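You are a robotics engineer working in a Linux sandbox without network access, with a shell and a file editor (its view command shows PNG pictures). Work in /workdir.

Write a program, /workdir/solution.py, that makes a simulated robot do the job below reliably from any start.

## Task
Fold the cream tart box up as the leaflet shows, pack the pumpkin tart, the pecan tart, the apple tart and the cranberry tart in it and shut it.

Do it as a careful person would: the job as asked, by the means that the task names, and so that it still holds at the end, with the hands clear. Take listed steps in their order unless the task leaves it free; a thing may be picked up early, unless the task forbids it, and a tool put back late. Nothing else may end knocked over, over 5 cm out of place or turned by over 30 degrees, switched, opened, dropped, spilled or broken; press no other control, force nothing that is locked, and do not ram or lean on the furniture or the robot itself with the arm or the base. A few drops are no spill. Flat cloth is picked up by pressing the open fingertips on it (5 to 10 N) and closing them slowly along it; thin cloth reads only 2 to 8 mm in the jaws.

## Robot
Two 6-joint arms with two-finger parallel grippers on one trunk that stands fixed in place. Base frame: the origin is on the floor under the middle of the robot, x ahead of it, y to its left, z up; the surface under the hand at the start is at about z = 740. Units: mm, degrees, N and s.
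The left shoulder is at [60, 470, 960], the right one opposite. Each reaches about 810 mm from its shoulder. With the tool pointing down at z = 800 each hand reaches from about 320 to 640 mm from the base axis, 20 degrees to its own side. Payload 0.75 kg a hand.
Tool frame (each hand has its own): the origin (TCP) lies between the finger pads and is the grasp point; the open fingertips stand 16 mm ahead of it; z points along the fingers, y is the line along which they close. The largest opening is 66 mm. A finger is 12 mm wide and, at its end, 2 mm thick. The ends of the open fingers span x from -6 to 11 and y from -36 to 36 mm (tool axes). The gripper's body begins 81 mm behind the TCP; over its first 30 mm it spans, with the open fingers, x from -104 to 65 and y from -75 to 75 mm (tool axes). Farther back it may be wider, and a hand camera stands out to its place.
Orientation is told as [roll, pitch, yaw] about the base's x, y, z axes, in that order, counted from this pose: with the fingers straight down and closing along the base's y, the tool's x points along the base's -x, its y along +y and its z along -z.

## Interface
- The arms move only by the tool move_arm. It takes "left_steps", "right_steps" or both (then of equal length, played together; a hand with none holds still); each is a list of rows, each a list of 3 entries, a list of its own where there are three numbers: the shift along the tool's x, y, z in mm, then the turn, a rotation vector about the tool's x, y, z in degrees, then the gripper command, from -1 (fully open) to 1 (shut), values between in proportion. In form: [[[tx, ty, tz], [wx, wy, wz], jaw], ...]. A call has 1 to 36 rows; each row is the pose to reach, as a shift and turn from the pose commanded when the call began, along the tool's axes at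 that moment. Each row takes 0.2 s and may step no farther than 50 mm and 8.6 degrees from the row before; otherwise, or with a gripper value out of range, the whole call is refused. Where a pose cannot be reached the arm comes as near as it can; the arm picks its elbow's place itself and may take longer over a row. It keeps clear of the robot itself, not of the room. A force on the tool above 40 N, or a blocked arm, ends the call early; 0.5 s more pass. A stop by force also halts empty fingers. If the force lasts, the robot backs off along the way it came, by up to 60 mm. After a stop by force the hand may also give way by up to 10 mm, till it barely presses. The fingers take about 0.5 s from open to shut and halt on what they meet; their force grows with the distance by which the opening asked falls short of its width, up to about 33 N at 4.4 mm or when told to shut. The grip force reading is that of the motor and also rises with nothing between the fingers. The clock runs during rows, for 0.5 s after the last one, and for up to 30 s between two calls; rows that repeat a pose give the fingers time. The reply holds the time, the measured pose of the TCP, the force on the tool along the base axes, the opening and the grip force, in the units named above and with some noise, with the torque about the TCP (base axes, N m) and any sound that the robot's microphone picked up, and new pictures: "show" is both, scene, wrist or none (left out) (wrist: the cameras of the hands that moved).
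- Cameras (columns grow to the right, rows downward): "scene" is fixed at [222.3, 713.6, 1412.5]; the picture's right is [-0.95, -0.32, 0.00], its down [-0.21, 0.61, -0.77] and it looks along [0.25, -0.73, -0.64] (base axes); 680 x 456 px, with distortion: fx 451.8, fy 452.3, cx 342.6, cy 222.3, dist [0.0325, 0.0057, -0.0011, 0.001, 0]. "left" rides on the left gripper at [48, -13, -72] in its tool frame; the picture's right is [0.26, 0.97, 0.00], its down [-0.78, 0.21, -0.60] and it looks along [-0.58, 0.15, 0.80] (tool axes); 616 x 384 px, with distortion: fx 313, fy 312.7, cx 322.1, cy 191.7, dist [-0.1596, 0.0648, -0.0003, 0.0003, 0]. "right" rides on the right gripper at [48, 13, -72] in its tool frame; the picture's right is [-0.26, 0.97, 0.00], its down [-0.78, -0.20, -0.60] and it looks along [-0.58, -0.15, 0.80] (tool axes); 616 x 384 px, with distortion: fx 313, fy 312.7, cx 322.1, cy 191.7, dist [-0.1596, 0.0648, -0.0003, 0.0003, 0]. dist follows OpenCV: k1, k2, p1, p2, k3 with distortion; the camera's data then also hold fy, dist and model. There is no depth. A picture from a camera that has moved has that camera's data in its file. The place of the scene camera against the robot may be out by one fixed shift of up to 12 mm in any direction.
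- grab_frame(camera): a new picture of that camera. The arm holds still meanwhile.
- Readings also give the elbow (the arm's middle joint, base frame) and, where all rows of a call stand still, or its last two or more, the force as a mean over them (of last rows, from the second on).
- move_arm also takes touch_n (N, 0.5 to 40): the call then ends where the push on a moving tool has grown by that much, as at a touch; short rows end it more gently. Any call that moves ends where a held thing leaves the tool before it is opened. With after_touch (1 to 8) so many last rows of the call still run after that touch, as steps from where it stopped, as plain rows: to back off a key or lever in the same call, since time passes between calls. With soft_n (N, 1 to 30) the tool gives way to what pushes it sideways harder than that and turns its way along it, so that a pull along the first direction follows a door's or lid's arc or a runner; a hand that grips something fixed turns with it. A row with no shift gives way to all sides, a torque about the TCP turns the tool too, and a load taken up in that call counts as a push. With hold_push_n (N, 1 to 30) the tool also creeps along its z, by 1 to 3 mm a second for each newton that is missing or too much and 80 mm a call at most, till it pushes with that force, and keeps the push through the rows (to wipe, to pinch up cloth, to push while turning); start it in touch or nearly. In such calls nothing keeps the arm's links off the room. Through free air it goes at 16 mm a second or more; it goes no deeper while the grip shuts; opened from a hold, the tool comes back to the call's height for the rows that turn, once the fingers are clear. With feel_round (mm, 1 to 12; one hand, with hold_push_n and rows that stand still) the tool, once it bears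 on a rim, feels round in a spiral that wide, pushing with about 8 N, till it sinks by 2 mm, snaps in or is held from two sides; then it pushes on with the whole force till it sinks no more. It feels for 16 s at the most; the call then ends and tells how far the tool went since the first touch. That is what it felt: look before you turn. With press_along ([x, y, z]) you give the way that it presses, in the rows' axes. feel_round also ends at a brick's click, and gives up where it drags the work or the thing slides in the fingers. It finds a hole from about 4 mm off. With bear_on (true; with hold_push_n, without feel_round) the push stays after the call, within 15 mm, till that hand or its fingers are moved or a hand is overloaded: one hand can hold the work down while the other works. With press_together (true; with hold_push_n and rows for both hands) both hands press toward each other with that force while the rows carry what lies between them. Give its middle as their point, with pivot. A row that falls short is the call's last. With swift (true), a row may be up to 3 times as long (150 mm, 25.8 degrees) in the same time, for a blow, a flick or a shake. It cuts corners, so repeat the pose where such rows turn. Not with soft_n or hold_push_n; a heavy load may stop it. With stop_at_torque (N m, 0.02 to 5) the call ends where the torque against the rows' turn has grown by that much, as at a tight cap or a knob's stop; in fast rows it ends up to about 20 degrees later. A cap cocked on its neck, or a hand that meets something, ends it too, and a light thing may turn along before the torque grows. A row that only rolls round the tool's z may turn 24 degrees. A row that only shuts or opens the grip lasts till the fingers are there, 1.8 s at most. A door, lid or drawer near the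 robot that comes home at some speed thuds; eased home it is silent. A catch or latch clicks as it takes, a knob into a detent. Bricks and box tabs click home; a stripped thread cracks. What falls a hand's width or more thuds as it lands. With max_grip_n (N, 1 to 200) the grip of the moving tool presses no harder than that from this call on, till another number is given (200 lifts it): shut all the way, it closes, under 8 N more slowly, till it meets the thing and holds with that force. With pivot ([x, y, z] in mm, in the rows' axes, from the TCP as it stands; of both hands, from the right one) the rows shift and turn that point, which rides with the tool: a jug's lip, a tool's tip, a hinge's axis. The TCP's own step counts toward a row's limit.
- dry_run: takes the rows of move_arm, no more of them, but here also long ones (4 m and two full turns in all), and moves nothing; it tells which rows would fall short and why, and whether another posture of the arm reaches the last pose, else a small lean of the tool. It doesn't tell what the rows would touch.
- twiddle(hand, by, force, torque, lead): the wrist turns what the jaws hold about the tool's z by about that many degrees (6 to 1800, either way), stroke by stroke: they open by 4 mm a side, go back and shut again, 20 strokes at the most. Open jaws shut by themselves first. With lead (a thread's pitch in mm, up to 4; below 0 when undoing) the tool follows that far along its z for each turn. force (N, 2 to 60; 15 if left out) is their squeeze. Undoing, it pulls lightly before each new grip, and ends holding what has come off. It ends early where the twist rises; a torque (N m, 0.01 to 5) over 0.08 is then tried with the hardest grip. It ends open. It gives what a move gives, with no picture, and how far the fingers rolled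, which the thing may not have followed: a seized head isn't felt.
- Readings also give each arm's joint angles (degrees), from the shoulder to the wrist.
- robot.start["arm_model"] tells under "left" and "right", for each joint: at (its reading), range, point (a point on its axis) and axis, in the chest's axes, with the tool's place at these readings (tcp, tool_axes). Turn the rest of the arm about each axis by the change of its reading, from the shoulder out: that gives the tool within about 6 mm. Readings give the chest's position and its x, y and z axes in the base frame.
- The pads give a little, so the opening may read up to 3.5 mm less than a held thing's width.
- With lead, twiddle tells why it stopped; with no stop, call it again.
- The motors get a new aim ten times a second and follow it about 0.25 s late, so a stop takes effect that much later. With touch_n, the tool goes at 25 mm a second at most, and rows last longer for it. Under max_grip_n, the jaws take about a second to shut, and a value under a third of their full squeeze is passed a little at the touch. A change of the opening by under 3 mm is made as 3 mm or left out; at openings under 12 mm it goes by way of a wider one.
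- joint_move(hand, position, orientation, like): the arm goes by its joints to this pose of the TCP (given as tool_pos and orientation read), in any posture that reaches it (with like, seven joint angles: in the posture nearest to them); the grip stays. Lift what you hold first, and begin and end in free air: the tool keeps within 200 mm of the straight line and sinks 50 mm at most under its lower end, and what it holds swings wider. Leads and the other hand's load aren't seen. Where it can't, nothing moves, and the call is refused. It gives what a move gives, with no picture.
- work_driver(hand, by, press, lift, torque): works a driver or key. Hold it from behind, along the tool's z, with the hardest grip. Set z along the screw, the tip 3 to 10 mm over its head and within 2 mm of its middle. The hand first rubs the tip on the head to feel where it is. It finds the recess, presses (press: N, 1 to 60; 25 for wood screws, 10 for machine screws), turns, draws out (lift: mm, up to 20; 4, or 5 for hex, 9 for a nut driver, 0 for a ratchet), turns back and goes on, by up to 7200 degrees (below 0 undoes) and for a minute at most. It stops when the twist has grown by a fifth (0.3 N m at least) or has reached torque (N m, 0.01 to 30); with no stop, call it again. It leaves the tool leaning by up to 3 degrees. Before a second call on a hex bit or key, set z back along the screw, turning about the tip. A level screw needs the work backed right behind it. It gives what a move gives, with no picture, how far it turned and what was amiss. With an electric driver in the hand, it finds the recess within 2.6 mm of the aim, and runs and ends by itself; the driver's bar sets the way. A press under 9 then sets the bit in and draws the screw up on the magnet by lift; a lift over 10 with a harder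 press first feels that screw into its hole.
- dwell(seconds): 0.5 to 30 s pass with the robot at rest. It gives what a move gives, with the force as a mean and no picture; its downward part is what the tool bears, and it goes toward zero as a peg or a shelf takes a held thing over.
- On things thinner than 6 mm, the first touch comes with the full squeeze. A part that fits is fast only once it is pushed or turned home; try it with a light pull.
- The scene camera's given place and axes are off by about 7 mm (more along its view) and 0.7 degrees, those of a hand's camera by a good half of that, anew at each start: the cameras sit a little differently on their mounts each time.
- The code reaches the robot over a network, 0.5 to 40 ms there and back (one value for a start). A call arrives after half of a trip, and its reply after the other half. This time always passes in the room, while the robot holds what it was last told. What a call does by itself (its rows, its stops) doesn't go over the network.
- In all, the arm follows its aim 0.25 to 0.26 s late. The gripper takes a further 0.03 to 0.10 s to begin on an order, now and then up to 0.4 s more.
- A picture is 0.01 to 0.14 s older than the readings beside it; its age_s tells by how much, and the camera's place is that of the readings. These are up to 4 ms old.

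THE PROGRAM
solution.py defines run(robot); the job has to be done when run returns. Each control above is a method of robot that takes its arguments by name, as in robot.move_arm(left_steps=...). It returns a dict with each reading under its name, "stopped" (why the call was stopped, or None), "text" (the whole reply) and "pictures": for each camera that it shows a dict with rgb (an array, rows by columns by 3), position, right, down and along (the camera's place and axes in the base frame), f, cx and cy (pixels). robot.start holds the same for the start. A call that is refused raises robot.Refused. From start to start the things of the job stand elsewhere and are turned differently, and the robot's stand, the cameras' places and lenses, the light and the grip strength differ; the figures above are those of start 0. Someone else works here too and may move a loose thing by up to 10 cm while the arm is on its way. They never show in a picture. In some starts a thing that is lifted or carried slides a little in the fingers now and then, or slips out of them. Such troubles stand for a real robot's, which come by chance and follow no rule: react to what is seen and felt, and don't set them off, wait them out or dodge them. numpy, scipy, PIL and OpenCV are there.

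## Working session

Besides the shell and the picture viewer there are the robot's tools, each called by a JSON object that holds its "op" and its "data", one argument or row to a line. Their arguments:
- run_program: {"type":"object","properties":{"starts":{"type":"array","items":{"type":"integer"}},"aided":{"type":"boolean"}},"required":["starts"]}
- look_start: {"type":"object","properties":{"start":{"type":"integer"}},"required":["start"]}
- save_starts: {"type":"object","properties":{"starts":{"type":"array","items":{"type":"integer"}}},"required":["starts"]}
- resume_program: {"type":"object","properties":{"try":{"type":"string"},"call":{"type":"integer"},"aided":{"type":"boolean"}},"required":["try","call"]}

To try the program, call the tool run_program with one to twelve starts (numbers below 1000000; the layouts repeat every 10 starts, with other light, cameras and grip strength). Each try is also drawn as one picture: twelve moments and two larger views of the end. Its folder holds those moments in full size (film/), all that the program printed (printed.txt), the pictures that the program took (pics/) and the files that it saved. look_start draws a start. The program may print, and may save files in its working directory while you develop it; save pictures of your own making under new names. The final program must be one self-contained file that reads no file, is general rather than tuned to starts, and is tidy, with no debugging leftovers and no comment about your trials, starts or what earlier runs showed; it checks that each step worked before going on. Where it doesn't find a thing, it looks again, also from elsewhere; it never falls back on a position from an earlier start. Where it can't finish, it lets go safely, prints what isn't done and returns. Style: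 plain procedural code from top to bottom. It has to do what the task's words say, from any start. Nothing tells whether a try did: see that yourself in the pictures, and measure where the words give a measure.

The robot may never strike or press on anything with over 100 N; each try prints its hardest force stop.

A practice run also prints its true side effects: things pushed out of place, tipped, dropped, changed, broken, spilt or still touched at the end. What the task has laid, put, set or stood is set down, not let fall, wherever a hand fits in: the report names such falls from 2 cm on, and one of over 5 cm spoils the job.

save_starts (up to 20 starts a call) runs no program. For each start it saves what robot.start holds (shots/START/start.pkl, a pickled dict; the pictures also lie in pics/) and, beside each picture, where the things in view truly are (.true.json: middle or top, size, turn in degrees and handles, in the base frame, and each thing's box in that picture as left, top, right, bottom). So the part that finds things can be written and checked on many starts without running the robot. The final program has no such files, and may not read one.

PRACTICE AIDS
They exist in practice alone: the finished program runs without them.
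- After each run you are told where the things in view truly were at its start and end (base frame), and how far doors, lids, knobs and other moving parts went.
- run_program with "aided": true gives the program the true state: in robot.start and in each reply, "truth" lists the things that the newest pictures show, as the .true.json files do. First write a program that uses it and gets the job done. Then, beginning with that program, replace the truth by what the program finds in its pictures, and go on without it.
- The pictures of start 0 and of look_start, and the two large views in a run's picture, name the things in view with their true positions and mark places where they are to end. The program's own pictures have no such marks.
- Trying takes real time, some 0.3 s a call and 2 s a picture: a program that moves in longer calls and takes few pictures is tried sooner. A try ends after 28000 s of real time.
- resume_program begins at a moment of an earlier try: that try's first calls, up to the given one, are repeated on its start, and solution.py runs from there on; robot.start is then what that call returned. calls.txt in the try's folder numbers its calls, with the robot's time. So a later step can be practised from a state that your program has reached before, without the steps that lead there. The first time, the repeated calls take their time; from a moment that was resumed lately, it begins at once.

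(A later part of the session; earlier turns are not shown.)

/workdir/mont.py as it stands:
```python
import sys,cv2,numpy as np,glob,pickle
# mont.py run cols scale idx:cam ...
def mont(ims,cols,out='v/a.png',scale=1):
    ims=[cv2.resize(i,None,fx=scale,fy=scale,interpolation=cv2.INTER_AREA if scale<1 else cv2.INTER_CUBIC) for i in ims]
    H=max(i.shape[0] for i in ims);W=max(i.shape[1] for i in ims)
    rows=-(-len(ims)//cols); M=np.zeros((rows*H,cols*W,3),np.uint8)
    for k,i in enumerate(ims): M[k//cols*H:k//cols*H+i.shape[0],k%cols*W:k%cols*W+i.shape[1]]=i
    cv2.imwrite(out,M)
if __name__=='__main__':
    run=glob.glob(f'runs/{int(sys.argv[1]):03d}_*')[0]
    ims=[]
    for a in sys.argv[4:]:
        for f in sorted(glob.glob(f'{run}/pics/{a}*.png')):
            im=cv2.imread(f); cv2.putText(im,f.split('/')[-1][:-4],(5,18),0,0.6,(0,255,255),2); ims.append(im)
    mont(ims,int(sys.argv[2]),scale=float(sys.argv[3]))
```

{"op": "run_program", "data": {
  "starts": [2000,2001,2002,2003,2004,2005,2006,2007,2008,2009],
  "aided": false
}}

```text
start 2000: the program ran to its end; ended at 1674 s after 1018 calls; force stops 0; side effects: none; picture: runs/098_start2000/film.png
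truly, at the start (base frame, mm): cream tart box middle [425.0, 19.0, 741.0], turned 13.0 degrees; pumpkin tart middle [360.0, -273.0, 762.0], turned -77.0 degrees; cream tart box inside top [424.0, 21.0, 743.0], turned 13.0 degrees; pecan tart middle [379.0, -357.0, 762.0], turned -37.0 degrees; apple tart middle [454.0, -252.0, 762.0], turned 3.0 degrees; cranberry tart middle [472.0, -336.0, 762.0], turned 43.0 degrees; cream tart box left side middle [321.0, -5.0, 741.0], turned to 0.0 degrees (shut 90.0, open 0.0); cream tart box left front ear middle [345.0, -110.0, 741.0], turned to -0.0 degrees (shut 90.0, open 0.0); cream tart box left back ear middle [296.0, 99.0, 741.0], turned to 0.0 degrees (shut 90.0, open 0.0); cream tart box front wall middle [449.0, -85.0, 741.0], turned to -0.0 degrees (shut 90.0, open 0.0); cream tart box back wall middle [400.0, 124.0, 741.0], turned to -0.0 degrees (shut 90.0, open 0.0); serving board middle [416.0, -304.0, 746.0], turned -77.0 degrees; cream tart box wall top middle [456.0, -113.0, 741.0], turned to -0.0 degrees (shut 90.0, open 0.0); cream tart box inner wall middle [463.0, -141.0, 741.0], turned to -0.0 degrees (shut 90.0, open 0.0); cream tart box left lid wing middle [282.0, 204.0, 741.0], turned to 0.0 degrees (shut 90.0, open 0.0); cream tart box right side middle [529.0, 44.0, 741.0], turned to -0.0 degrees (shut 90.0, open 0.0)
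truly, at the end (base frame, mm): serving board middle [416.0, -304.0, 746.0], turned -77.0 degrees; cream tart box wall top middle [345.0, -130.0, 792.0], turned to 95.0 degrees (shut 90.0, open 0.0); cream tart box front wall middle [345.0, -134.0, 767.0], turned to 89.5 degrees (shut 90.0, open 0.0); cream tart box inner wall middle [346.0, -126.0, 767.0], turned to 84.2 degrees (shut 90.0, open 0.0); cream tart box lid flap middle [346.0, -122.0, 769.0], turned to 86.6 degrees (shut 90.0, open 0.0); cream tart box lid middle [352.0, -45.0, 791.0], turned to 93.2 degrees (shut 90.0, open 0.0); cream tart box left lid wing middle [275.0, -42.0, 772.0], turned to 92.7 degrees (shut 90.0, open 0.0); cream tart box left side middle [270.0, -46.0, 767.0], turned to 90.9 degrees (shut 90.0, open 0.0); cream tart box right side middle [432.0, -58.0, 767.0], turned to 91.3 degrees (shut 90.0, open 0.0); cream tart box left back ear middle [304.0, 30.0, 767.0], turned to 89.8 degrees (shut 90.0, open 0.0); cream tart box back wall middle [357.0, 30.0, 767.0], turned to 87.6 degrees (shut 90.0, open 0.0)
truly, parts that move: cream tart box left side turns from 90 (shut) to 0 (open) degrees: 0 at the start, 0 to 158.4 on the way, 90.9 at the end; cream tart box left front ear turns from 90 (shut) to 0 (open) degrees: -0 at the start, -70.4 to 155.6 on the way, 89.6 at the end; cream tart box left back ear turns from 90 (shut) to 0 (open) degrees: 0 at the start, -70.3 to 158.4 on the way, 89.8 at the end; cream tart box front wall turns from 90 (shut) to 0 (open) degrees: -0 at the start, -0.1 to 90.5 on the way, 89.5 at the end; cream tart box back wall turns from 90 (shut) to 0 (open) degrees: -0 at the start, -0.3 to 90.5 on the way, 87.6 at the end; cream tart box wall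 top turns from 90 (shut) to 0 (open) degrees: -0 at the start, -0.3 to 126.7 on the way, 95 at the end; cream tart box inner wall turns from 90 (shut) to 0 (open) degrees: -0 at the start, -0.1 to 102.2 on the way, 84.2 at the end; cream tart box left lid wing turns from 90 (shut) to 0 (open) degrees: 0 at the start, 0 to 157.3 on the way, 92.7 at the end
The box is folded, packed and shut.

start 2001: the program ran to its end; ended at 1542 s after 946 calls; force stops 1, the hardest at 40 N; side effects: apple tart was let fall 3 cm into its place; picture: runs/098_start2001/film.png
truly, at the start (base frame, mm): cream tart box middle [472.0, 46.0, 741.0], turned -2.0 degrees; pumpkin tart middle [427.0, -244.0, 762.0], turned -94.0 degrees; cream tart box inside top [472.0, 47.0, 743.0], turned -2.0 degrees; pecan tart middle [422.0, -330.0, 762.0], turned -54.0 degrees; apple tart middle [523.0, -250.0, 762.0], turned -14.0 degrees; cranberry tart middle [518.0, -336.0, 762.0], turned 26.0 degrees; cream tart box left front ear middle [361.0, -58.0, 741.0], turned to -0.0 degrees (shut 90.0, open 0.0); cream tart box left side middle [364.0, 50.0, 741.0], turned to -0.0 degrees (shut 90.0, open 0.0); serving board middle [472.0, -290.0, 746.0], turned -94.0 degrees; cream tart box left back ear middle [369.0, 156.0, 741.0], turned to 0.0 degrees (shut 90.0, open 0.0); cream tart box front wall middle [467.0, -62.0, 741.0], turned to -0.0 degrees (shut 90.0, open 0.0); cream tart box wall top middle [466.0, -90.0, 741.0], turned to -0.0 degrees (shut 90.0, open 0.0); cream tart box inner wall middle [465.0, -119.0, 741.0], turned to -0.0 degrees (shut 90.0, open 0.0); cream tart box back wall middle [476.0, 153.0, 741.0], turned to -0.0 degrees (shut 90.0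, open 0.0); cream tart box left lid wing middle [383.0, 262.0, 741.0], turned to 0.0 degrees (shut 90.0, open 0.0); cream tart box right front ear middle [574.0, -66.0, 741.0], turned to -0.0 degrees (shut 90.0, open 0.0)
truly, at the end (base frame, mm): cream tart box wall top middle [370.0, -128.0, 792.0], turned to 94.9 degrees (shut 90.0, open 0.0); serving board middle [472.0, -290.0, 746.0], turned -94.0 degrees; cream tart box front wall middle [369.0, -131.0, 767.0], turned to 89.5 degrees (shut 90.0, open 0.0); cream tart box inner wall middle [370.0, -124.0, 767.0], turned to 84.2 degrees (shut 90.0, open 0.0); cream tart box lid flap middle [370.0, -120.0, 768.0], turned to 86.2 degrees (shut 90.0, open 0.0); cream tart box lid middle [378.0, -43.0, 791.0], turned to 93.6 degrees (shut 90.0, open 0.0); cream tart box left lid wing middle [301.0, -38.0, 771.0], turned to 90.5 degrees (shut 90.0, open 0.0); cream tart box left side middle [297.0, -42.0, 767.0], turned to 91.4 degrees (shut 90.0, open 0.0); cream tart box right side middle [458.0, -58.0, 767.0], turned to 91.5 degrees (shut 90.0, open 0.0); cream tart box left back ear middle [333.0, 33.0, 766.0], turned to 90.5 degrees (shut 90.0, open 0.0); cream tart box back wall middle [386.0, 32.0, 767.0], turned to 87.6 degrees (shut 90.0, open 0.0)
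truly, parts that move: cream tart box left front ear turns from 90 (shut) to 0 (open) degrees: -0 at the start, -74.6 to 161.7 on the way, 89.6 at the end; cream tart box left side turns from 90 (shut) to 0 (open) degrees: -0 at the start, -0 to 159.7 on the way, 91.4 at the end; cream tart box left back ear turns from 90 (shut) to 0 (open) degrees: 0 at the start, -74.5 to 160.8 on the way, 90.5 at the end; cream tart box front wall turns from 90 (shut) to 0 (open) degrees: -0 at the start, -0.1 to 90.6 on the way, 89.5 at the end; cream tart box wall top turns from 90 (shut) to 0 (open) degrees: -0 at the start, -0.2 to 139.3 on the way, 94.9 at the end; cream tart box inner wall turns from 90 (shut) to 0 (open) degrees: -0 at the start, -0.1 to 111.4 on the way, 84.2 at the end; cream tart box back wall turns from 90 (shut) to 0 (open) degrees: -0 at the start, -0.8 to 90.6 on the way, 87.6 at the end; cream tart box left lid wing turns from 90 (shut) to 0 (open) degrees: 0 at the start, 0 to 153.9 on the way, 90.5 at the end
Trying to pack the apple tart: the apple tart slipped out of the fingers.
The box is folded, packed and shut.

start 2002: the program ran to its end; ended at 1572 s after 956 calls; force stops 0; side effects: none; picture: runs/098_start2002/film.png
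truly, at the start (base frame, mm): cream tart box middle [482.0, 13.0, 741.0], turned 14.0 degrees; pumpkin tart middle [403.0, -270.0, 762.0], turned -68.0 degrees; cream tart box inside top [482.0, 15.0, 743.0], turned 14.0 degrees; pecan tart middle [436.0, -350.0, 762.0], turned -28.0 degrees; apple tart middle [492.0, -234.0, 762.0], turned 12.0 degrees; cranberry tart middle [524.0, -313.0, 762.0], turned 52.0 degrees; cream tart box left side middle [379.0, -14.0, 741.0], turned to -0.0 degrees (shut 90.0, open 0.0); cream tart box left back ear middle [352.0, 90.0, 741.0], turned to 0.0 degrees (shut 90.0, open 0.0); serving board middle [464.0, -292.0, 746.0], turned -68.0 degrees; cream tart box left front ear middle [405.0, -118.0, 741.0], turned to -0.0 degrees (shut 90.0, open 0.0); cream tart box back wall middle [456.0, 117.0, 741.0], turned to -0.0 degrees (shut 90.0, open 0.0); cream tart box front wall middle [509.0, -91.0, 741.0], turned to -0.0 degrees (shut 90.0, open 0.0); cream tart box left lid wing middle [336.0, 195.0, 741.0], turned to 0.0 degrees (shut 90.0, open 0.0); cream tart box wall top middle [516.0, -119.0, 741.0], turned to -0.0 degrees (shut 90.0, open 0.0); cream tart box inner wall middle [523.0, -146.0, 741.0], turned to -0.0 degrees (shut 90.0, open 0.0); cream tart box lid middle [430.0, 216.0, 741.0], turned to 0.0 degrees (shut 90.0, open 0.0)
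truly, at the end (base frame, mm): serving board middle [464.0, -292.0, 746.0], turned -68.0 degrees; cream tart box wall top middle [371.0, -123.0, 792.0], turned to 95.0 degrees (shut 90.0, open 0.0); cream tart box front wall middle [371.0, -126.0, 767.0], turned to 89.5 degrees (shut 90.0, open 0.0); cream tart box lid flap middle [372.0, -115.0, 771.0], turned to 87.1 degrees (shut 90.0, open 0.0); cream tart box inner wall middle [372.0, -119.0, 767.0], turned to 84.2 degrees (shut 90.0, open 0.0); cream tart box lid middle [379.0, -38.0, 792.0], turned to 92.6 degrees (shut 90.0, open 0.0); cream tart box left lid wing middle [302.0, -34.0, 773.0], turned to 91.1 degrees (shut 90.0, open 0.0); cream tart box left side middle [298.0, -38.0, 767.0], turned to 91.3 degrees (shut 90.0, open 0.0); cream tart box right side middle [459.0, -52.0, 767.0], turned to 91.3 degrees (shut 90.0, open 0.0); cream tart box left back ear middle [333.0, 38.0, 766.0], turned to 89.5 degrees (shut 90.0, open 0.0); cream tart box back wall middle [386.0, 38.0, 767.0], turned to 87.6 degrees (shut 90.0, open 0.0)
truly, parts that move: cream tart box left side turns from 90 (shut) to 0 (open) degrees: -0 at the start, -0 to 156.7 on the way, 91.3 at the end; cream tart box left back ear turns from 90 (shut) to 0 (open) degrees: 0 at the start, -64.9 to 156.8 on the way, 89.5 at the end; cream tart box left front ear turns from 90 (shut) to 0 (open) degrees: -0 at the start, -64.9 to 154.8 on the way, 89.6 at the end; cream tart box back wall turns from 90 (shut) to 0 (open) degrees: -0 at the start, -1.8 to 90.5 on the way, 87.6 at the end; cream tart box front wall turns from 90 (shut) to 0 (open) degrees: -0 at the start, -0.1 to 90.5 on the way, 89.5 at the end; cream tart box left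 lid wing turns from 90 (shut) to 0 (open) degrees: 0 at the start, 0 to 155.2 on the way, 91.1 at the end; cream tart box wall top turns from 90 (shut) to 0 (open) degrees: -0 at the start, -0 to 130.6 on the way, 95 at the end; cream tart box inner wall turns from 90 (shut) to 0 (open) degrees: -0 at the start, -0 to 110.1 on the way, 84.2 at the end
The box is folded, packed and shut.

start 2003: the program ran to its end; ended at 1511 s after 917 calls; force stops 0; side effects: none; picture: runs/098_start2003/film.png
truly, at the start (base frame, mm): cream tart box middle [424.0, 103.0, 741.0], turned 24.0 degrees; pumpkin tart middle [367.0, -231.0, 762.0], turned -102.0 degrees; cream tart box inside top [423.0, 105.0, 743.0], turned 24.0 degrees; pecan tart middle [349.0, -315.0, 762.0], turned -62.0 degrees; apple tart middle [461.0, -252.0, 762.0], turned -22.0 degrees; cranberry tart middle [443.0, -336.0, 762.0], turned 18.0 degrees; cream tart box left side middle [326.0, 59.0, 741.0], turned to -0.0 degrees (shut 90.0, open 0.0); cream tart box left back ear middle [282.0, 156.0, 741.0], turned to 0.0 degrees (shut 90.0, open 0.0); cream tart box left front ear middle [371.0, -39.0, 741.0], turned to -0.0 degrees (shut 90.0, open 0.0); cream tart box back wall middle [379.0, 201.0, 741.0], turned to -0.0 degrees (shut 90.0, open 0.0); cream tart box front wall middle [468.0, 5.0, 741.0], turned to -0.0 degrees (shut 90.0, open 0.0); cream tart box wall top middle [480.0, -21.0, 741.0], turned to -0.0 degrees (shut 90.0, open 0.0); serving board middle [405.0, -283.0, 746.0], turned -102.0 degrees; cream tart box right side middle [521.0, 148.0, 741.0], turned to -0.0 degrees (shut 90.0, open 0.0); cream tart box inner wall middle [492.0, -47.0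, 741.0], turned to -0.0 degrees (shut 90.0, open 0.0); cream tart box left lid wing middle [248.0, 256.0, 741.0], turned to 0.0 degrees (shut 90.0, open 0.0)
truly, at the end (base frame, mm): cream tart box inside top [358.0, -54.0, 743.0], turned -7.0 degrees; serving board middle [405.0, -283.0, 746.0], turned -102.0 degrees; cream tart box wall top middle [349.0, -133.0, 792.0], turned to 95.0 degrees (shut 90.0, open 0.0); cream tart box front wall middle [348.0, -137.0, 767.0], turned to 89.5 degrees (shut 90.0, open 0.0); cream tart box inner wall middle [349.0, -130.0, 767.0], turned to 84.2 degrees (shut 90.0, open 0.0); cream tart box lid flap middle [350.0, -125.0, 768.0], turned to 85.9 degrees (shut 90.0, open 0.0); cream tart box lid middle [359.0, -48.0, 791.0], turned to 93.8 degrees (shut 90.0, open 0.0); cream tart box right side middle [438.0, -65.0, 767.0], turned to 91.4 degrees (shut 90.0, open 0.0); cream tart box right lid wing middle [435.0, -60.0, 771.0], turned to 90.5 degrees (shut 90.0, open 0.0); cream tart box left lid wing middle [283.0, -42.0, 771.0], turned to 91.0 degrees (shut 90.0, open 0.0); cream tart box left side middle [278.0, -46.0, 767.0], turned to 91.4 degrees (shut 90.0, open 0.0); cream tart box back wall middle [368.0, 27.0, 767.0], turned to 87.6 degrees (shut 90.0, open 0.0)
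truly, parts that move: cream tart box left side turns from 90 (shut) to 0 (open) degrees: -0 at the start, -0 to 158.4 on the way, 91.4 at the end; cream tart box left back ear turns from 90 (shut) to 0 (open) degrees: 0 at the start, -70.4 to 156.6 on the way, 89.5 at the end; cream tart box left front ear turns from 90 (shut) to 0 (open) degrees: -0 at the start, -70.5 to 153.6 on the way, 89.6 at the end; cream tart box back wall turns from 90 (shut) to 0 (open) degrees: -0 at the start, -0.4 to 90.5 on the way, 87.6 at the end; cream tart box front wall turns from 90 (shut) to 0 (open) degrees: -0 at the start, -0.8 to 90.5 on the way, 89.5 at the end; cream tart box wall top turns from 90 (shut) to 0 (open) degrees: -0 at the start, -2 to 140.2 on the way, 95 at the end; cream tart box right side turns from 90 (shut) to 0 (open) degrees: -0 at the start, -0 to 159.3 on the way, 91.4 at the end; cream tart box inner wall turns from 90 (shut) to 0 (open) degrees: -0 at the start, -0 to 107 on the way, 84.2 at the end
The box is folded, packed and shut.

start 2004: the program ran to its end; ended at 1678 s after 1003 calls; force stops 0; side effects: none; picture: runs/098_start2004/film.png
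truly, at the start (base frame, mm): cream tart box middle [465.0, 39.0, 741.0], turned 0.0 degrees; pumpkin tart middle [364.0, -298.0, 762.0], turned -77.0 degrees; cream tart box inside top [465.0, 40.0, 743.0], turned 0.0 degrees; pecan tart middle [382.0, -382.0, 762.0], turned -37.0 degrees; apple tart middle [457.0, -277.0, 762.0], turned 3.0 degrees; cranberry tart middle [476.0, -361.0, 762.0], turned 43.0 degrees; cream tart box left front ear middle [357.0, -68.0, 741.0], turned to -0.0 degrees (shut 90.0, open 0.0); cream tart box left side middle [357.0, 40.0, 741.0], turned to -0.0 degrees (shut 90.0, open 0.0); cream tart box left back ear middle [358.0, 146.0, 741.0], turned to 0.0 degrees (shut 90.0, open 0.0); cream tart box front wall middle [464.0, -69.0, 741.0], turned to -0.0 degrees (shut 90.0, open 0.0); cream tart box wall top middle [463.0, -97.0, 741.0], turned to -0.0 degrees (shut 90.0, open 0.0); cream tart box inner wall middle [463.0, -126.0, 741.0], turned to -0.0 degrees (shut 90.0, open 0.0); serving board middle [420.0, -329.0, 746.0], turned -77.0 degrees; cream tart box back wall middle [465.0, 146.0, 741.0], turned to -0.0 degrees (shut 90.0, open 0.0); cream tart box left lid wing middle [370.0, 252.0, 741.0], turned to 0.0 degrees (shut 90.0, open 0.0); cream tart box right front ear middle [571.0, -70.0, 741.0], turned to -0.0 degrees (shut 90.0, open 0.0)
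truly, at the end (base frame, mm): serving board middle [420.0, -329.0, 746.0], turned -77.0 degrees; cream tart box wall top middle [390.0, -131.0, 792.0], turned to 91.3 degrees (shut 90.0, open 0.0); cream tart box front wall middle [391.0, -135.0, 767.0], turned to 89.5 degrees (shut 90.0, open 0.0); cream tart box inner wall middle [390.0, -128.0, 767.0], turned to 87.9 degrees (shut 90.0, open 0.0); cream tart box lid flap middle [389.0, -123.0, 769.0], turned to 86.6 degrees (shut 90.0, open 0.0); cream tart box lid middle [381.0, -46.0, 791.0], turned to 93.2 degrees (shut 90.0, open 0.0); cream tart box left side middle [301.0, -62.0, 767.0], turned to 91.1 degrees (shut 90.0, open 0.0); cream tart box left lid wing middle [306.0, -58.0, 772.0], turned to 92.6 degrees (shut 90.0, open 0.0); cream tart box back wall middle [373.0, 29.0, 767.0], turned to 87.6 degrees (shut 90.0, open 0.0); cream tart box right lid wing middle [457.0, -41.0, 772.0], turned to 92.7 degrees (shut 90.0, open 0.0); cream tart box right side middle [463.0, -44.0, 767.0], turned to 90.1 degrees (shut 90.0, open 0.0)
truly, parts that move: cream tart box left front ear turns from 90 (shut) to 0 (open) degrees: -0 at the start, -72.5 to 159.8 on the way, 89.6 at the end; cream tart box left side turns from 90 (shut) to 0 (open) degrees: -0 at the start, -0 to 159 on the way, 91.1 at the end; cream tart box left back ear turns from 90 (shut) to 0 (open) degrees: 0 at the start, -72.5 to 161 on the way, 89.8 at the end; cream tart box front wall turns from 90 (shut) to 0 (open) degrees: -0 at the start, -0.1 to 90.5 on the way, 89.5 at the end; cream tart box wall top turns from 90 (shut) to 0 (open) degrees: -0 at the start, -0 to 101.6 on the way, 91.3 at the end; cream tart box inner wall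 turns from 90 (shut) to 0 (open) degrees: -0 at the start, -0.1 to 110.2 on the way, 87.9 at the end; cream tart box back wall turns from 90 (shut) to 0 (open) degrees: -0 at the start, -0.5 to 90.5 on the way, 87.6 at the end; cream tart box left lid wing turns from 90 (shut) to 0 (open) degrees: 0 at the start, 0 to 157.2 on the way, 92.6 at the end
The box is folded, packed and shut.

start 2005: the program ran to its end; ended at 1664 s after 1043 calls; force stops 0; side effects: none; picture: runs/098_start2005/film.png
truly, at the start (base frame, mm): cream tart box middle [314.0, 139.0, 741.0], turned 15.0 degrees; pumpkin tart middle [510.0, -91.0, 762.0], turned -43.0 degrees; cream tart box inside top [314.0, 140.0, 743.0], turned 15.0 degrees; pecan tart middle [573.0, -149.0, 762.0], turned -3.0 degrees; apple tart middle [575.0, -20.0, 762.0], turned 37.0 degrees; cranberry tart middle [638.0, -78.0, 762.0], turned 77.0 degrees; cream tart box right side middle [417.0, 167.0, 741.0], turned to -0.0 degrees (shut 90.0, open 0.0); cream tart box back wall middle [286.0, 242.0, 741.0], turned to -0.0 degrees (shut 90.0, open 0.0); cream tart box front wall middle [342.0, 35.0, 741.0], turned to -0.0 degrees (shut 90.0, open 0.0); cream tart box left side middle [211.0, 110.0, 741.0], turned to -0.0 degrees (shut 90.0, open 0.0); cream tart box wall top middle [350.0, 8.0, 741.0], turned to -0.0 degrees (shut 90.0, open 0.0); cream tart box right back ear middle [389.0, 270.0, 741.0], turned to 0.0 degrees (shut 90.0, open 0.0); cream tart box right front ear middle [446.0, 64.0, 741.0], turned to -0.0 degrees (shut 90.0, open 0.0); cream tart box left back ear middle [183.0, 213.0, 741.0], turned to 0.0 degrees (shut 90.0, open 0.0); cream tart box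 left front ear middle [239.0, 7.0, 741.0], turned to -0.0 degrees (shut 90.0, open 0.0); cream tart box inner wall middle [358.0, -20.0, 741.0], turned to 0.0 degrees (shut 90.0, open 0.0)
truly, at the end (base frame, mm): cream tart box middle [377.0, 17.0, 742.0], turned 19.0 degrees; box leaflet middle [606.0, 403.0, 873.0], turned -57.0 degrees; cream tart box right back ear middle [402.0, 108.0, 767.0], turned to 89.8 degrees (shut 90.0, open 0.0); cream tart box back wall middle [350.0, 95.0, 767.0], turned to 87.6 degrees (shut 90.0, open 0.0); cream tart box wall top middle [402.0, -57.0, 792.0], turned to 94.9 degrees (shut 90.0, open 0.0); cream tart box front wall middle [403.0, -61.0, 767.0], turned to 89.5 degrees (shut 90.0, open 0.0); cream tart box lid middle [375.0, 24.0, 792.0], turned to 92.8 degrees (shut 90.0, open 0.0); cream tart box inner wall middle [401.0, -54.0, 767.0], turned to 84.3 degrees (shut 90.0, open 0.0); cream tart box lid flap middle [399.0, -50.0, 770.0], turned to 86.9 degrees (shut 90.0, open 0.0); cream tart box right lid wing middle [448.0, 45.0, 772.0], turned to 92.5 degrees (shut 90.0, open 0.0); cream tart box right side middle [454.0, 43.0, 767.0], turned to 90.9 degrees (shut 90.0, open 0.0); cream tart box left side middle [300.0, -9.0, 767.0], turned to 91.1 degrees (shut 90.0, open 0.0); cream tart box left lid wing middle [303.0, -4.0, 772.0], turned to 90.6 degrees (shut 90.0, open 0.0)
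truly, parts that move: cream tart box right side turns from 90 (shut) to 0 (open) degrees: -0 at the start, -0 to 159.8 on the way, 90.9 at the end; cream tart box back wall turns from 90 (shut) to 0 (open) degrees: -0 at the start, -0.8 to 90.5 on the way, 87.6 at the end; cream tart box front wall turns from 90 (shut) to 0 (open) degrees: -0 at the start, -0.1 to 90.5 on the way, 89.5 at the end; cream tart box left side turns from 90 (shut) to 0 (open) degrees: -0 at the start, -0 to 158.9 on the way, 91.1 at the end; cream tart box wall top turns from 90 (shut) to 0 (open) degrees: -0 at the start, -0.8 to 117.5 on the way, 94.9 at the end; cream tart box right back ear turns from 90 (shut) to 0 (open) degrees: 0 at the start, -75 to 158.8 on the way, 89.8 at the end; cream tart box right front ear turns from 90 (shut) to 0 (open) degrees: -0 at the start, -75.1 to 152.7 on the way, 89.6 at the end; cream tart box left back ear turns from 90 (shut) to 0 (open) degrees: 0 at the start, -72 to 160.6 on the way, 90.1 at the end
The box is folded, packed and shut.

start 2006: the program ran to its end; ended at 1655 s after 1013 calls; force stops 0; side effects: none; picture: runs/098_start2006/film.png
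truly, at the start (base frame, mm): cream tart box middle [419.0, 138.0, 741.0], turned 62.0 degrees; pumpkin tart middle [526.0, -133.0, 762.0], turned -38.0 degrees; cream tart box inside top [418.0, 139.0, 743.0], turned 62.0 degrees; pecan tart middle [594.0, -185.0, 762.0], turned 2.0 degrees; apple tart middle [585.0, -57.0, 762.0], turned 42.0 degrees; cranberry tart middle [653.0, -109.0, 762.0], turned 82.0 degrees; cream tart box back wall middle [325.0, 188.0, 741.0], turned to -0.0 degrees (shut 90.0, open 0.0); cream tart box left back ear middle [275.0, 94.0, 741.0], turned to 0.0 degrees (shut 90.0, open 0.0); cream tart box left side middle [369.0, 43.0, 741.0], turned to -0.0 degrees (shut 90.0, open 0.0); cream tart box lid middle [234.0, 236.0, 741.0], turned to 0.0 degrees (shut 90.0, open 0.0); cream tart box left lid wing middle [186.0, 152.0, 741.0], turned to 0.0 degrees (shut 90.0, open 0.0); cream tart box right back ear middle [375.0, 283.0, 741.0], turned to 0.0 degrees (shut 90.0, open 0.0); cream tart box right side middle [470.0, 233.0, 741.0], turned to -0.0 degrees (shut 90.0, open 0.0); cream tart box front wall middle [514.0, 88.0, 741.0], turned to -0.0 degrees (shut 90.0, open 0.0); cream tart box left front ear middle [464.0, -7.0, 741.0], turned to -0.0 degrees (shut 90.0, open 0.0); cream tart box right lid wing middle [277.0, 323.0, 741.0], turned to 0.0 degrees (shut 90.0, open 0.0)
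truly, at the end (base frame, mm): cream tart box middle [385.0, 0.0, 742.0], turned 20.0 degrees; box leaflet middle [607.0, 453.0, 873.0], turned -49.0 degrees; cream tart box wall top middle [412.0, -74.0, 792.0], turned to 94.9 degrees (shut 90.0, open 0.0); cream tart box right back ear middle [409.0, 91.0, 767.0], turned to 89.7 degrees (shut 90.0, open 0.0); cream tart box back wall middle [358.0, 77.0, 767.0], turned to 87.6 degrees (shut 90.0, open 0.0); cream tart box front wall middle [413.0, -78.0, 767.0], turned to 89.5 degrees (shut 90.0, open 0.0); cream tart box inner wall middle [410.0, -71.0, 767.0], turned to 84.3 degrees (shut 90.0, open 0.0); cream tart box lid flap middle [409.0, -67.0, 771.0], turned to 86.9 degrees (shut 90.0, open 0.0); cream tart box left side middle [309.0, -28.0, 767.0], turned to 91.0 degrees (shut 90.0, open 0.0); cream tart box left lid wing middle [312.0, -22.0, 772.0], turned to 93.2 degrees (shut 90.0, open 0.0); cream tart box lid middle [383.0, 6.0, 792.0], turned to 92.8 degrees (shut 90.0, open 0.0); cream tart box right lid wing middle [456.0, 29.0, 772.0], turned to 92.6 degrees (shut 90.0, open 0.0); cream tart box right side middle [462.0, 27.0, 767.0], turned to 89.9 degrees (shut 90.0, open 0.0); serving board middle [590.0, -121.0, 746.0], turned -38.0 degrees
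truly, parts that move: cream tart box back wall turns from 90 (shut) to 0 (open) degrees: -0 at the start, -0.3 to 90.5 on the way, 87.6 at the end; cream tart box left back ear turns from 90 (shut) to 0 (open) degrees: 0 at the start, -68.4 to 158.9 on the way, 89.9 at the end; cream tart box left side turns from 90 (shut) to 0 (open) degrees: -0 at the start, -0 to 157.8 on the way, 91 at the end; cream tart box lid turns from 90 (shut) to 0 (open) degrees: 0 at the start, -0.1 to 92.8 on the way, 92.8 at the end; cream tart box left lid wing turns from 90 (shut) to 0 (open) degrees: 0 at the start, 0 to 158.1 on the way, 93.2 at the end; cream tart box right back ear turns from 90 (shut) to 0 (open) degrees: 0 at the start, -73.6 to 158.4 on the way, 89.7 at the end; cream tart box right side turns from 90 (shut) to 0 (open) degrees: -0 at the start, -0 to 159.4 on the way, 89.9 at the end; cream tart box front wall turns from 90 (shut) to 0 (open) degrees: -0 at the start, -0.6 to 90.5 on the way, 89.5 at the end
The box is folded, packed and shut.

start 2007: the program ran to its end; ended at 1828 s after 1101 calls; force stops 1, the hardest at 40 N; side effects: none; picture: runs/098_start2007/film.png
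truly, at the start (base frame, mm): cream tart box middle [403.0, 24.0, 741.0], turned -10.0 degrees; pumpkin tart middle [439.0, -222.0, 762.0], turned -102.0 degrees; cream tart box inside top [404.0, 26.0, 743.0], turned -10.0 degrees; pecan tart middle [421.0, -306.0, 762.0], turned -62.0 degrees; apple tart middle [533.0, -242.0, 762.0], turned -22.0 degrees; cranberry tart middle [515.0, -326.0, 762.0], turned 18.0 degrees; serving board middle [477.0, -274.0, 746.0], turned -102.0 degrees; cream tart box left side middle [298.0, 42.0, 741.0], turned to -0.0 degrees (shut 90.0, open 0.0); cream tart box left back ear middle [316.0, 147.0, 741.0], turned to 0.0 degrees (shut 90.0, open 0.0); cream tart box back wall middle [421.0, 130.0, 741.0], turned to -0.0 degrees (shut 90.0, open 0.0); cream tart box inner wall middle [376.0, -138.0, 741.0], turned to -0.0 degrees (shut 90.0, open 0.0); cream tart box left front ear middle [280.0, -64.0, 741.0], turned to -0.0 degrees (shut 90.0, open 0.0); cream tart box front wall middle [385.0, -82.0, 741.0], turned to -0.0 degrees (shut 90.0, open 0.0); cream tart box wall top middle [380.0, -110.0, 741.0], turned to -0.0 degrees (shut 90.0, open 0.0); cream tart box right side middle [509.0, 6.0, 741.0], turned to -0.0 degrees (shut 90.0, open 0.0); cream tart box right back ear middle [527.0, 111.0, 741.0], turned to 0.0 degrees (shut 90.0, open 0.0)
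truly, at the end (base frame, mm): cream tart box middle [356.0, -50.0, 742.0], turned -5.0 degrees; cream tart box wall top middle [349.0, -129.0, 792.0], turned to 94.9 degrees (shut 90.0, open 0.0); serving board middle [477.0, -274.0, 746.0], turned -102.0 degrees; cream tart box front wall middle [349.0, -132.0, 767.0], turned to 89.5 degrees (shut 90.0, open 0.0); cream tart box inner wall middle [349.0, -125.0, 767.0], turned to 84.3 degrees (shut 90.0, open 0.0); cream tart box lid flap middle [350.0, -120.0, 770.0], turned to 86.8 degrees (shut 90.0, open 0.0); cream tart box lid middle [357.0, -43.0, 792.0], turned to 92.9 degrees (shut 90.0, open 0.0); cream tart box left lid wing middle [281.0, -39.0, 772.0], turned to 92.9 degrees (shut 90.0, open 0.0); cream tart box right side middle [437.0, -58.0, 767.0], turned to 91.5 degrees (shut 90.0, open 0.0); cream tart box left side middle [276.0, -43.0, 767.0], turned to 90.9 degrees (shut 90.0, open 0.0); cream tart box left back ear middle [312.0, 32.0, 767.0], turned to 89.8 degrees (shut 90.0, open 0.0); cream tart box back wall middle [364.0, 32.0, 767.0], turned to 87.6 degrees (shut 90.0, open 0.0)
truly, parts that move: cream tart box left side turns from 90 (shut) to 0 (open) degrees: -0 at the start, -0 to 159.3 on the way, 90.9 at the end; cream tart box left back ear turns from 90 (shut) to 0 (open) degrees: 0 at the start, -73.5 to 158 on the way, 89.8 at the end; cream tart box back wall turns from 90 (shut) to 0 (open) degrees: -0 at the start, -0.3 to 90.5 on the way, 87.6 at the end; cream tart box inner wall turns from 90 (shut) to 0 (open) degrees: -0 at the start, -0 to 131 on the way, 84.3 at the end; cream tart box left front ear turns from 90 (shut) to 0 (open) degrees: -0 at the start,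 -73.5 to 155.5 on the way, 89.6 at the end; cream tart box front wall turns from 90 (shut) to 0 (open) degrees: -0 at the start, -0.1 to 91 on the way, 89.5 at the end; cream tart box wall top turns from 90 (shut) to 0 (open) degrees: -0 at the start, -19.7 to 134.3 on the way, 94.9 at the end; cream tart box right side turns from 90 (shut) to 0 (open) degrees: -0 at the start, -0 to 159.3 on the way, 91.5 at the end
Trying to roll the inner wall in and lock it: the right arm did not get through: stopped in row 3 (right hand): the force on the tool passed its limit at 40 N (the readings are from after the stop); the commanded pose is now the measured one.
The box is folded, packed and shut.

start 2008: the program ran to its end; ended at 2426 s after 1515 calls; force stops 0; side effects: none; picture: runs/098_start2008/film.png
truly, at the start (base frame, mm): cream tart box middle [424.0, 154.0, 741.0], turned 67.0 degrees; pumpkin tart middle [530.0, -94.0, 762.0], turned -49.0 degrees; cream tart box inside top [422.0, 155.0, 743.0], turned 67.0 degrees; pecan tart middle [587.0, -159.0, 762.0], turned -9.0 degrees; apple tart middle [602.0, -31.0, 762.0], turned 31.0 degrees; cranberry tart middle [659.0, -95.0, 762.0], turned 71.0 degrees; cream tart box left back ear middle [284.0, 96.0, 741.0], turned to 0.0 degrees (shut 90.0, open 0.0); cream tart box left lid wing middle [190.0, 147.0, 741.0], turned to 0.0 degrees (shut 90.0, open 0.0); cream tart box left side middle [383.0, 55.0, 741.0], turned to -0.0 degrees (shut 90.0, open 0.0); cream tart box back wall middle [325.0, 195.0, 741.0], turned to -0.0 degrees (shut 90.0, open 0.0); cream tart box lid middle [230.0, 235.0, 741.0], turned to 0.0 degrees (shut 90.0, open 0.0); cream tart box left front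 ear middle [482.0, 14.0, 741.0], turned to -0.0 degrees (shut 90.0, open 0.0); cream tart box right back ear middle [366.0, 294.0, 741.0], turned to 0.0 degrees (shut 90.0, open 0.0); cream tart box lid flap middle [140.0, 272.0, 741.0], turned to 0.0 degrees (shut 90.0, open 0.0); cream tart box right lid wing middle [264.0, 325.0, 741.0], turned to 0.0 degrees (shut 90.0, open 0.0); serving board middle [595.0, -95.0, 746.0], turned -49.0 degrees
truly, at the end (base frame, mm): cream tart box middle [372.0, 47.0, 742.0], turned 4.0 degrees; cream tart box back wall middle [367.0, 130.0, 767.0], turned to 87.6 degrees (shut 90.0, open 0.0); cream tart box left back ear middle [315.0, 122.0, 767.0], turned to 90.8 degrees (shut 90.0, open 0.0); box leaflet middle [626.0, 359.0, 873.0], turned -55.0 degrees; cream tart box lid middle [372.0, 54.0, 792.0], turned to 92.5 degrees (shut 90.0, open 0.0); cream tart box left lid wing middle [296.0, 46.0, 773.0], turned to 92.5 degrees (shut 90.0, open 0.0); cream tart box wall top middle [377.0, -31.0, 792.0], turned to 95.0 degrees (shut 90.0, open 0.0); cream tart box left side middle [291.0, 42.0, 767.0], turned to 90.7 degrees (shut 90.0, open 0.0); cream tart box right lid wing middle [448.0, 56.0, 773.0], turned to 92.9 degrees (shut 90.0, open 0.0); cream tart box front wall middle [377.0, -35.0, 767.0], turned to 89.5 degrees (shut 90.0, open 0.0); cream tart box right side middle [453.0, 52.0, 767.0], turned to 90.2 degrees (shut 90.0, open 0.0); cream tart box inner wall middle [377.0, -27.0, 767.0], turned to 84.1 degrees (shut 90.0, open 0.0); cream tart box lid flap middle [377.0, -23.0, 771.0], turned to 87.1 degrees (shut 90.0, open 0.0)
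truly, parts that move: cream tart box left back ear turns from 90 (shut) to 0 (open) degrees: 0 at the start, -66.7 to 163 on the way, 90.8 at the end; cream tart box left lid wing turns from 90 (shut) to 0 (open) degrees: 0 at the start, 0 to 156.9 on the way, 92.5 at the end; cream tart box left side turns from 90 (shut) to 0 (open) degrees: -0 at the start, -0 to 157.3 on the way, 90.7 at the end; cream tart box back wall turns from 90 (shut) to 0 (open) degrees: -0 at the start, -0.7 to 90.6 on the way, 87.6 at the end; cream tart box lid turns from 90 (shut) to 0 (open) degrees: 0 at the start, 0 to 92.6 on the way, 92.5 at the end; cream tart box left front ear turns from 90 (shut) to 0 (open) degrees: -0 at the start, -66.8 to 154.6 on the way, 89.6 at the end; cream tart box right back ear turns from 90 (shut) to 0 (open) degrees: 0 at the start, -75.3 to 161.7 on the way, 90.7 at the end; cream tart box lid flap turns from 90 (shut) to 0 (open) degrees: 0 at the start, -39 to 137 on the way, 87.1 at the end
Trying to pack the cranberry tart: no way into the box for the cranberry tart.
The box is folded, packed and shut.

start 2009: the program ran to its end; ended at 1579 s after 962 calls; force stops 0; side effects: none; picture: runs/098_start2009/film.png
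truly, at the start (base frame, mm): cream tart box middle [448.0, 56.0, 741.0], turned 19.0 degrees; pumpkin tart middle [365.0, -245.0, 762.0], turned -96.0 degrees; cream tart box inside top [447.0, 57.0, 743.0], turned 19.0 degrees; pecan tart middle [356.0, -330.0, 762.0], turned -56.0 degrees; apple tart middle [460.0, -255.0, 762.0], turned -16.0 degrees; cranberry tart middle [451.0, -340.0, 762.0], turned 24.0 degrees; cream tart box left side middle [347.0, 20.0, 741.0], turned to -0.0 degrees (shut 90.0, open 0.0); cream tart box left front ear middle [383.0, -81.0, 741.0], turned to -0.0 degrees (shut 90.0, open 0.0); cream tart box left back ear middle [311.0, 121.0, 741.0], turned to 0.0 degrees (shut 90.0, open 0.0); cream tart box front wall middle [483.0, -46.0, 741.0], turned to -0.0 degrees (shut 90.0, open 0.0); cream tart box wall top middle [493.0, -73.0, 741.0], turned to -0.0 degrees (shut 90.0, open 0.0); cream tart box back wall middle [412.0, 157.0, 741.0], turned to -0.0 degrees (shut 90.0, open 0.0); cream tart box inner wall middle [502.0, -100.0, 741.0], turned to -0.0 degrees (shut 90.0, open 0.0); serving board middle [408.0, -292.0, 746.0], turned -96.0 degrees; cream tart box left lid wing middle [286.0, 224.0, 741.0], turned to 0.0 degrees (shut 90.0, open 0.0); cream tart box right side middle [549.0, 91.0, 741.0], turned to -0.0 degrees (shut 90.0, open 0.0)
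truly, at the end (base frame, mm): cream tart box middle [380.0, -58.0, 741.0], turned 7.0 degrees; serving board middle [408.0, -292.0, 746.0], turned -96.0 degrees; cream tart box wall top middle [390.0, -136.0, 792.0], turned to 92.7 degrees (shut 90.0, open 0.0); cream tart box front wall middle [390.0, -140.0, 767.0], turned to 89.5 degrees (shut 90.0, open 0.0); cream tart box inner wall middle [389.0, -133.0, 767.0], turned to 86.5 degrees (shut 90.0, open 0.0); cream tart box lid flap middle [389.0, -128.0, 768.0], turned to 86.2 degrees (shut 90.0, open 0.0); cream tart box lid middle [380.0, -51.0, 791.0], turned to 93.5 degrees (shut 90.0, open 0.0); cream tart box left side middle [300.0, -68.0, 767.0], turned to 91.4 degrees (shut 90.0, open 0.0); cream tart box back wall middle [371.0, 24.0, 767.0], turned to 87.6 degrees (shut 90.0, open 0.0); cream tart box right side middle [461.0, -49.0, 767.0], turned to 89.6 degrees (shut 90.0, open 0.0)
truly, parts that move: cream tart box left side turns from 90 (shut) to 0 (open) degrees: -0 at the start, -0 to 159.7 on the way, 91.4 at the end; cream tart box left front ear turns from 90 (shut) to 0 (open) degrees: -0 at the start, -74.7 to 155.2 on the way, 89.6 at the end; cream tart box left back ear turns from 90 (shut) to 0 (open) degrees: 0 at the start, -74.6 to 158.4 on the way, 89.6 at the end; cream tart box front wall turns from 90 (shut) to 0 (open) degrees: -0 at the start, -0.1 to 90.5 on the way, 89.5 at the end; cream tart box wall top turns from 90 (shut) to 0 (open) degrees: -0 at the start, -0 to 104.5 on the way, 92.7 at the end; cream tart box back wall turns from 90 (shut) to 0 (open) degrees: -0 at the start, -1.5 to 90.5 on the way, 87.6 at the end; cream tart box inner wall turns from 90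 (shut) to 0 (open) degrees: -0 at the start, -0 to 108.3 on the way, 86.5 at the end; cream tart box left lid wing turns from 90 (shut) to 0 (open) degrees: 0 at the start, 0 to 157.4 on the way, 92.8 at the end
The box is folded, packed and shut.
```

View /workdir/runs/098_start2001/film.png

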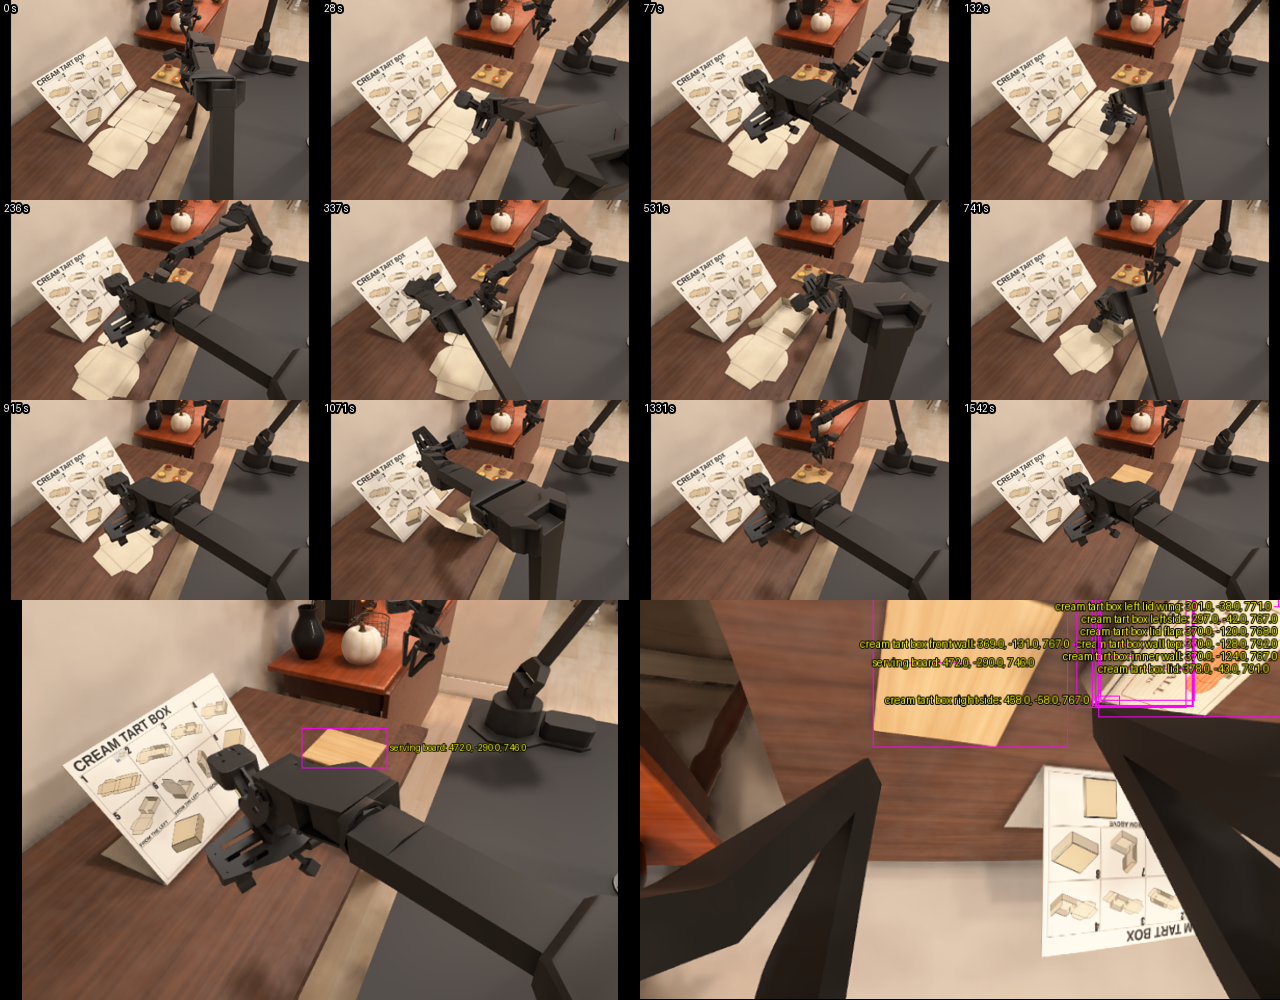

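View /workdir/runs/098_start2008/film.png

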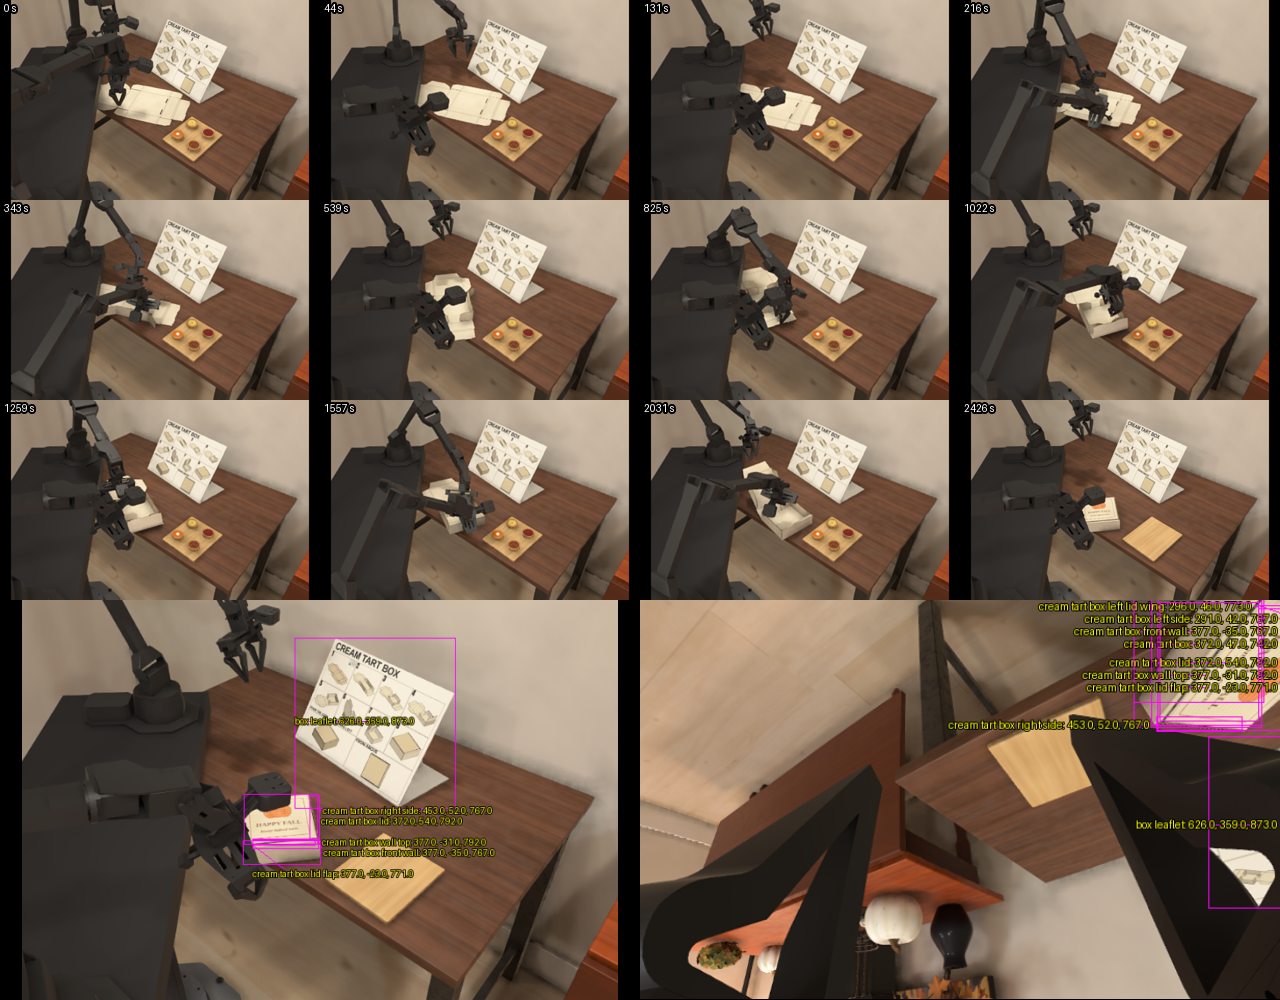

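```bash
cd /workdir; cat > t71.py <<'E'
import sys,glob,cv2
from mont import mont
pre=sys.argv[1]; idx=[int(a) for a in sys.argv[3:]]
for part,runs in enumerate((sorted(glob.glob(f'runs/{pre}*'))[:5],sorted(glob.glob(f'runs/{pre}*'))[5:])):
    ims=[]
    for run in runs:
        P=sorted(glob.glob(run+'/pics/*.png'),key=lambda p:int(p.split('/')[-1].split('_')[0]))
        for i in idx:
            im=cv2.imread(P[i]); cv2.putText(im,run[-4:]+' '+P[i].split('/')[-1][:-4],(5,25),0,0.8,(0,255,255),2); ims.append(im)
    mont(ims,len(idx),out=f'v/e{part}.png',scale=float(sys.argv[2]))
E
python t71.py 098 0.6 -5 -4 -2 -1
```

```text
(no output)
```

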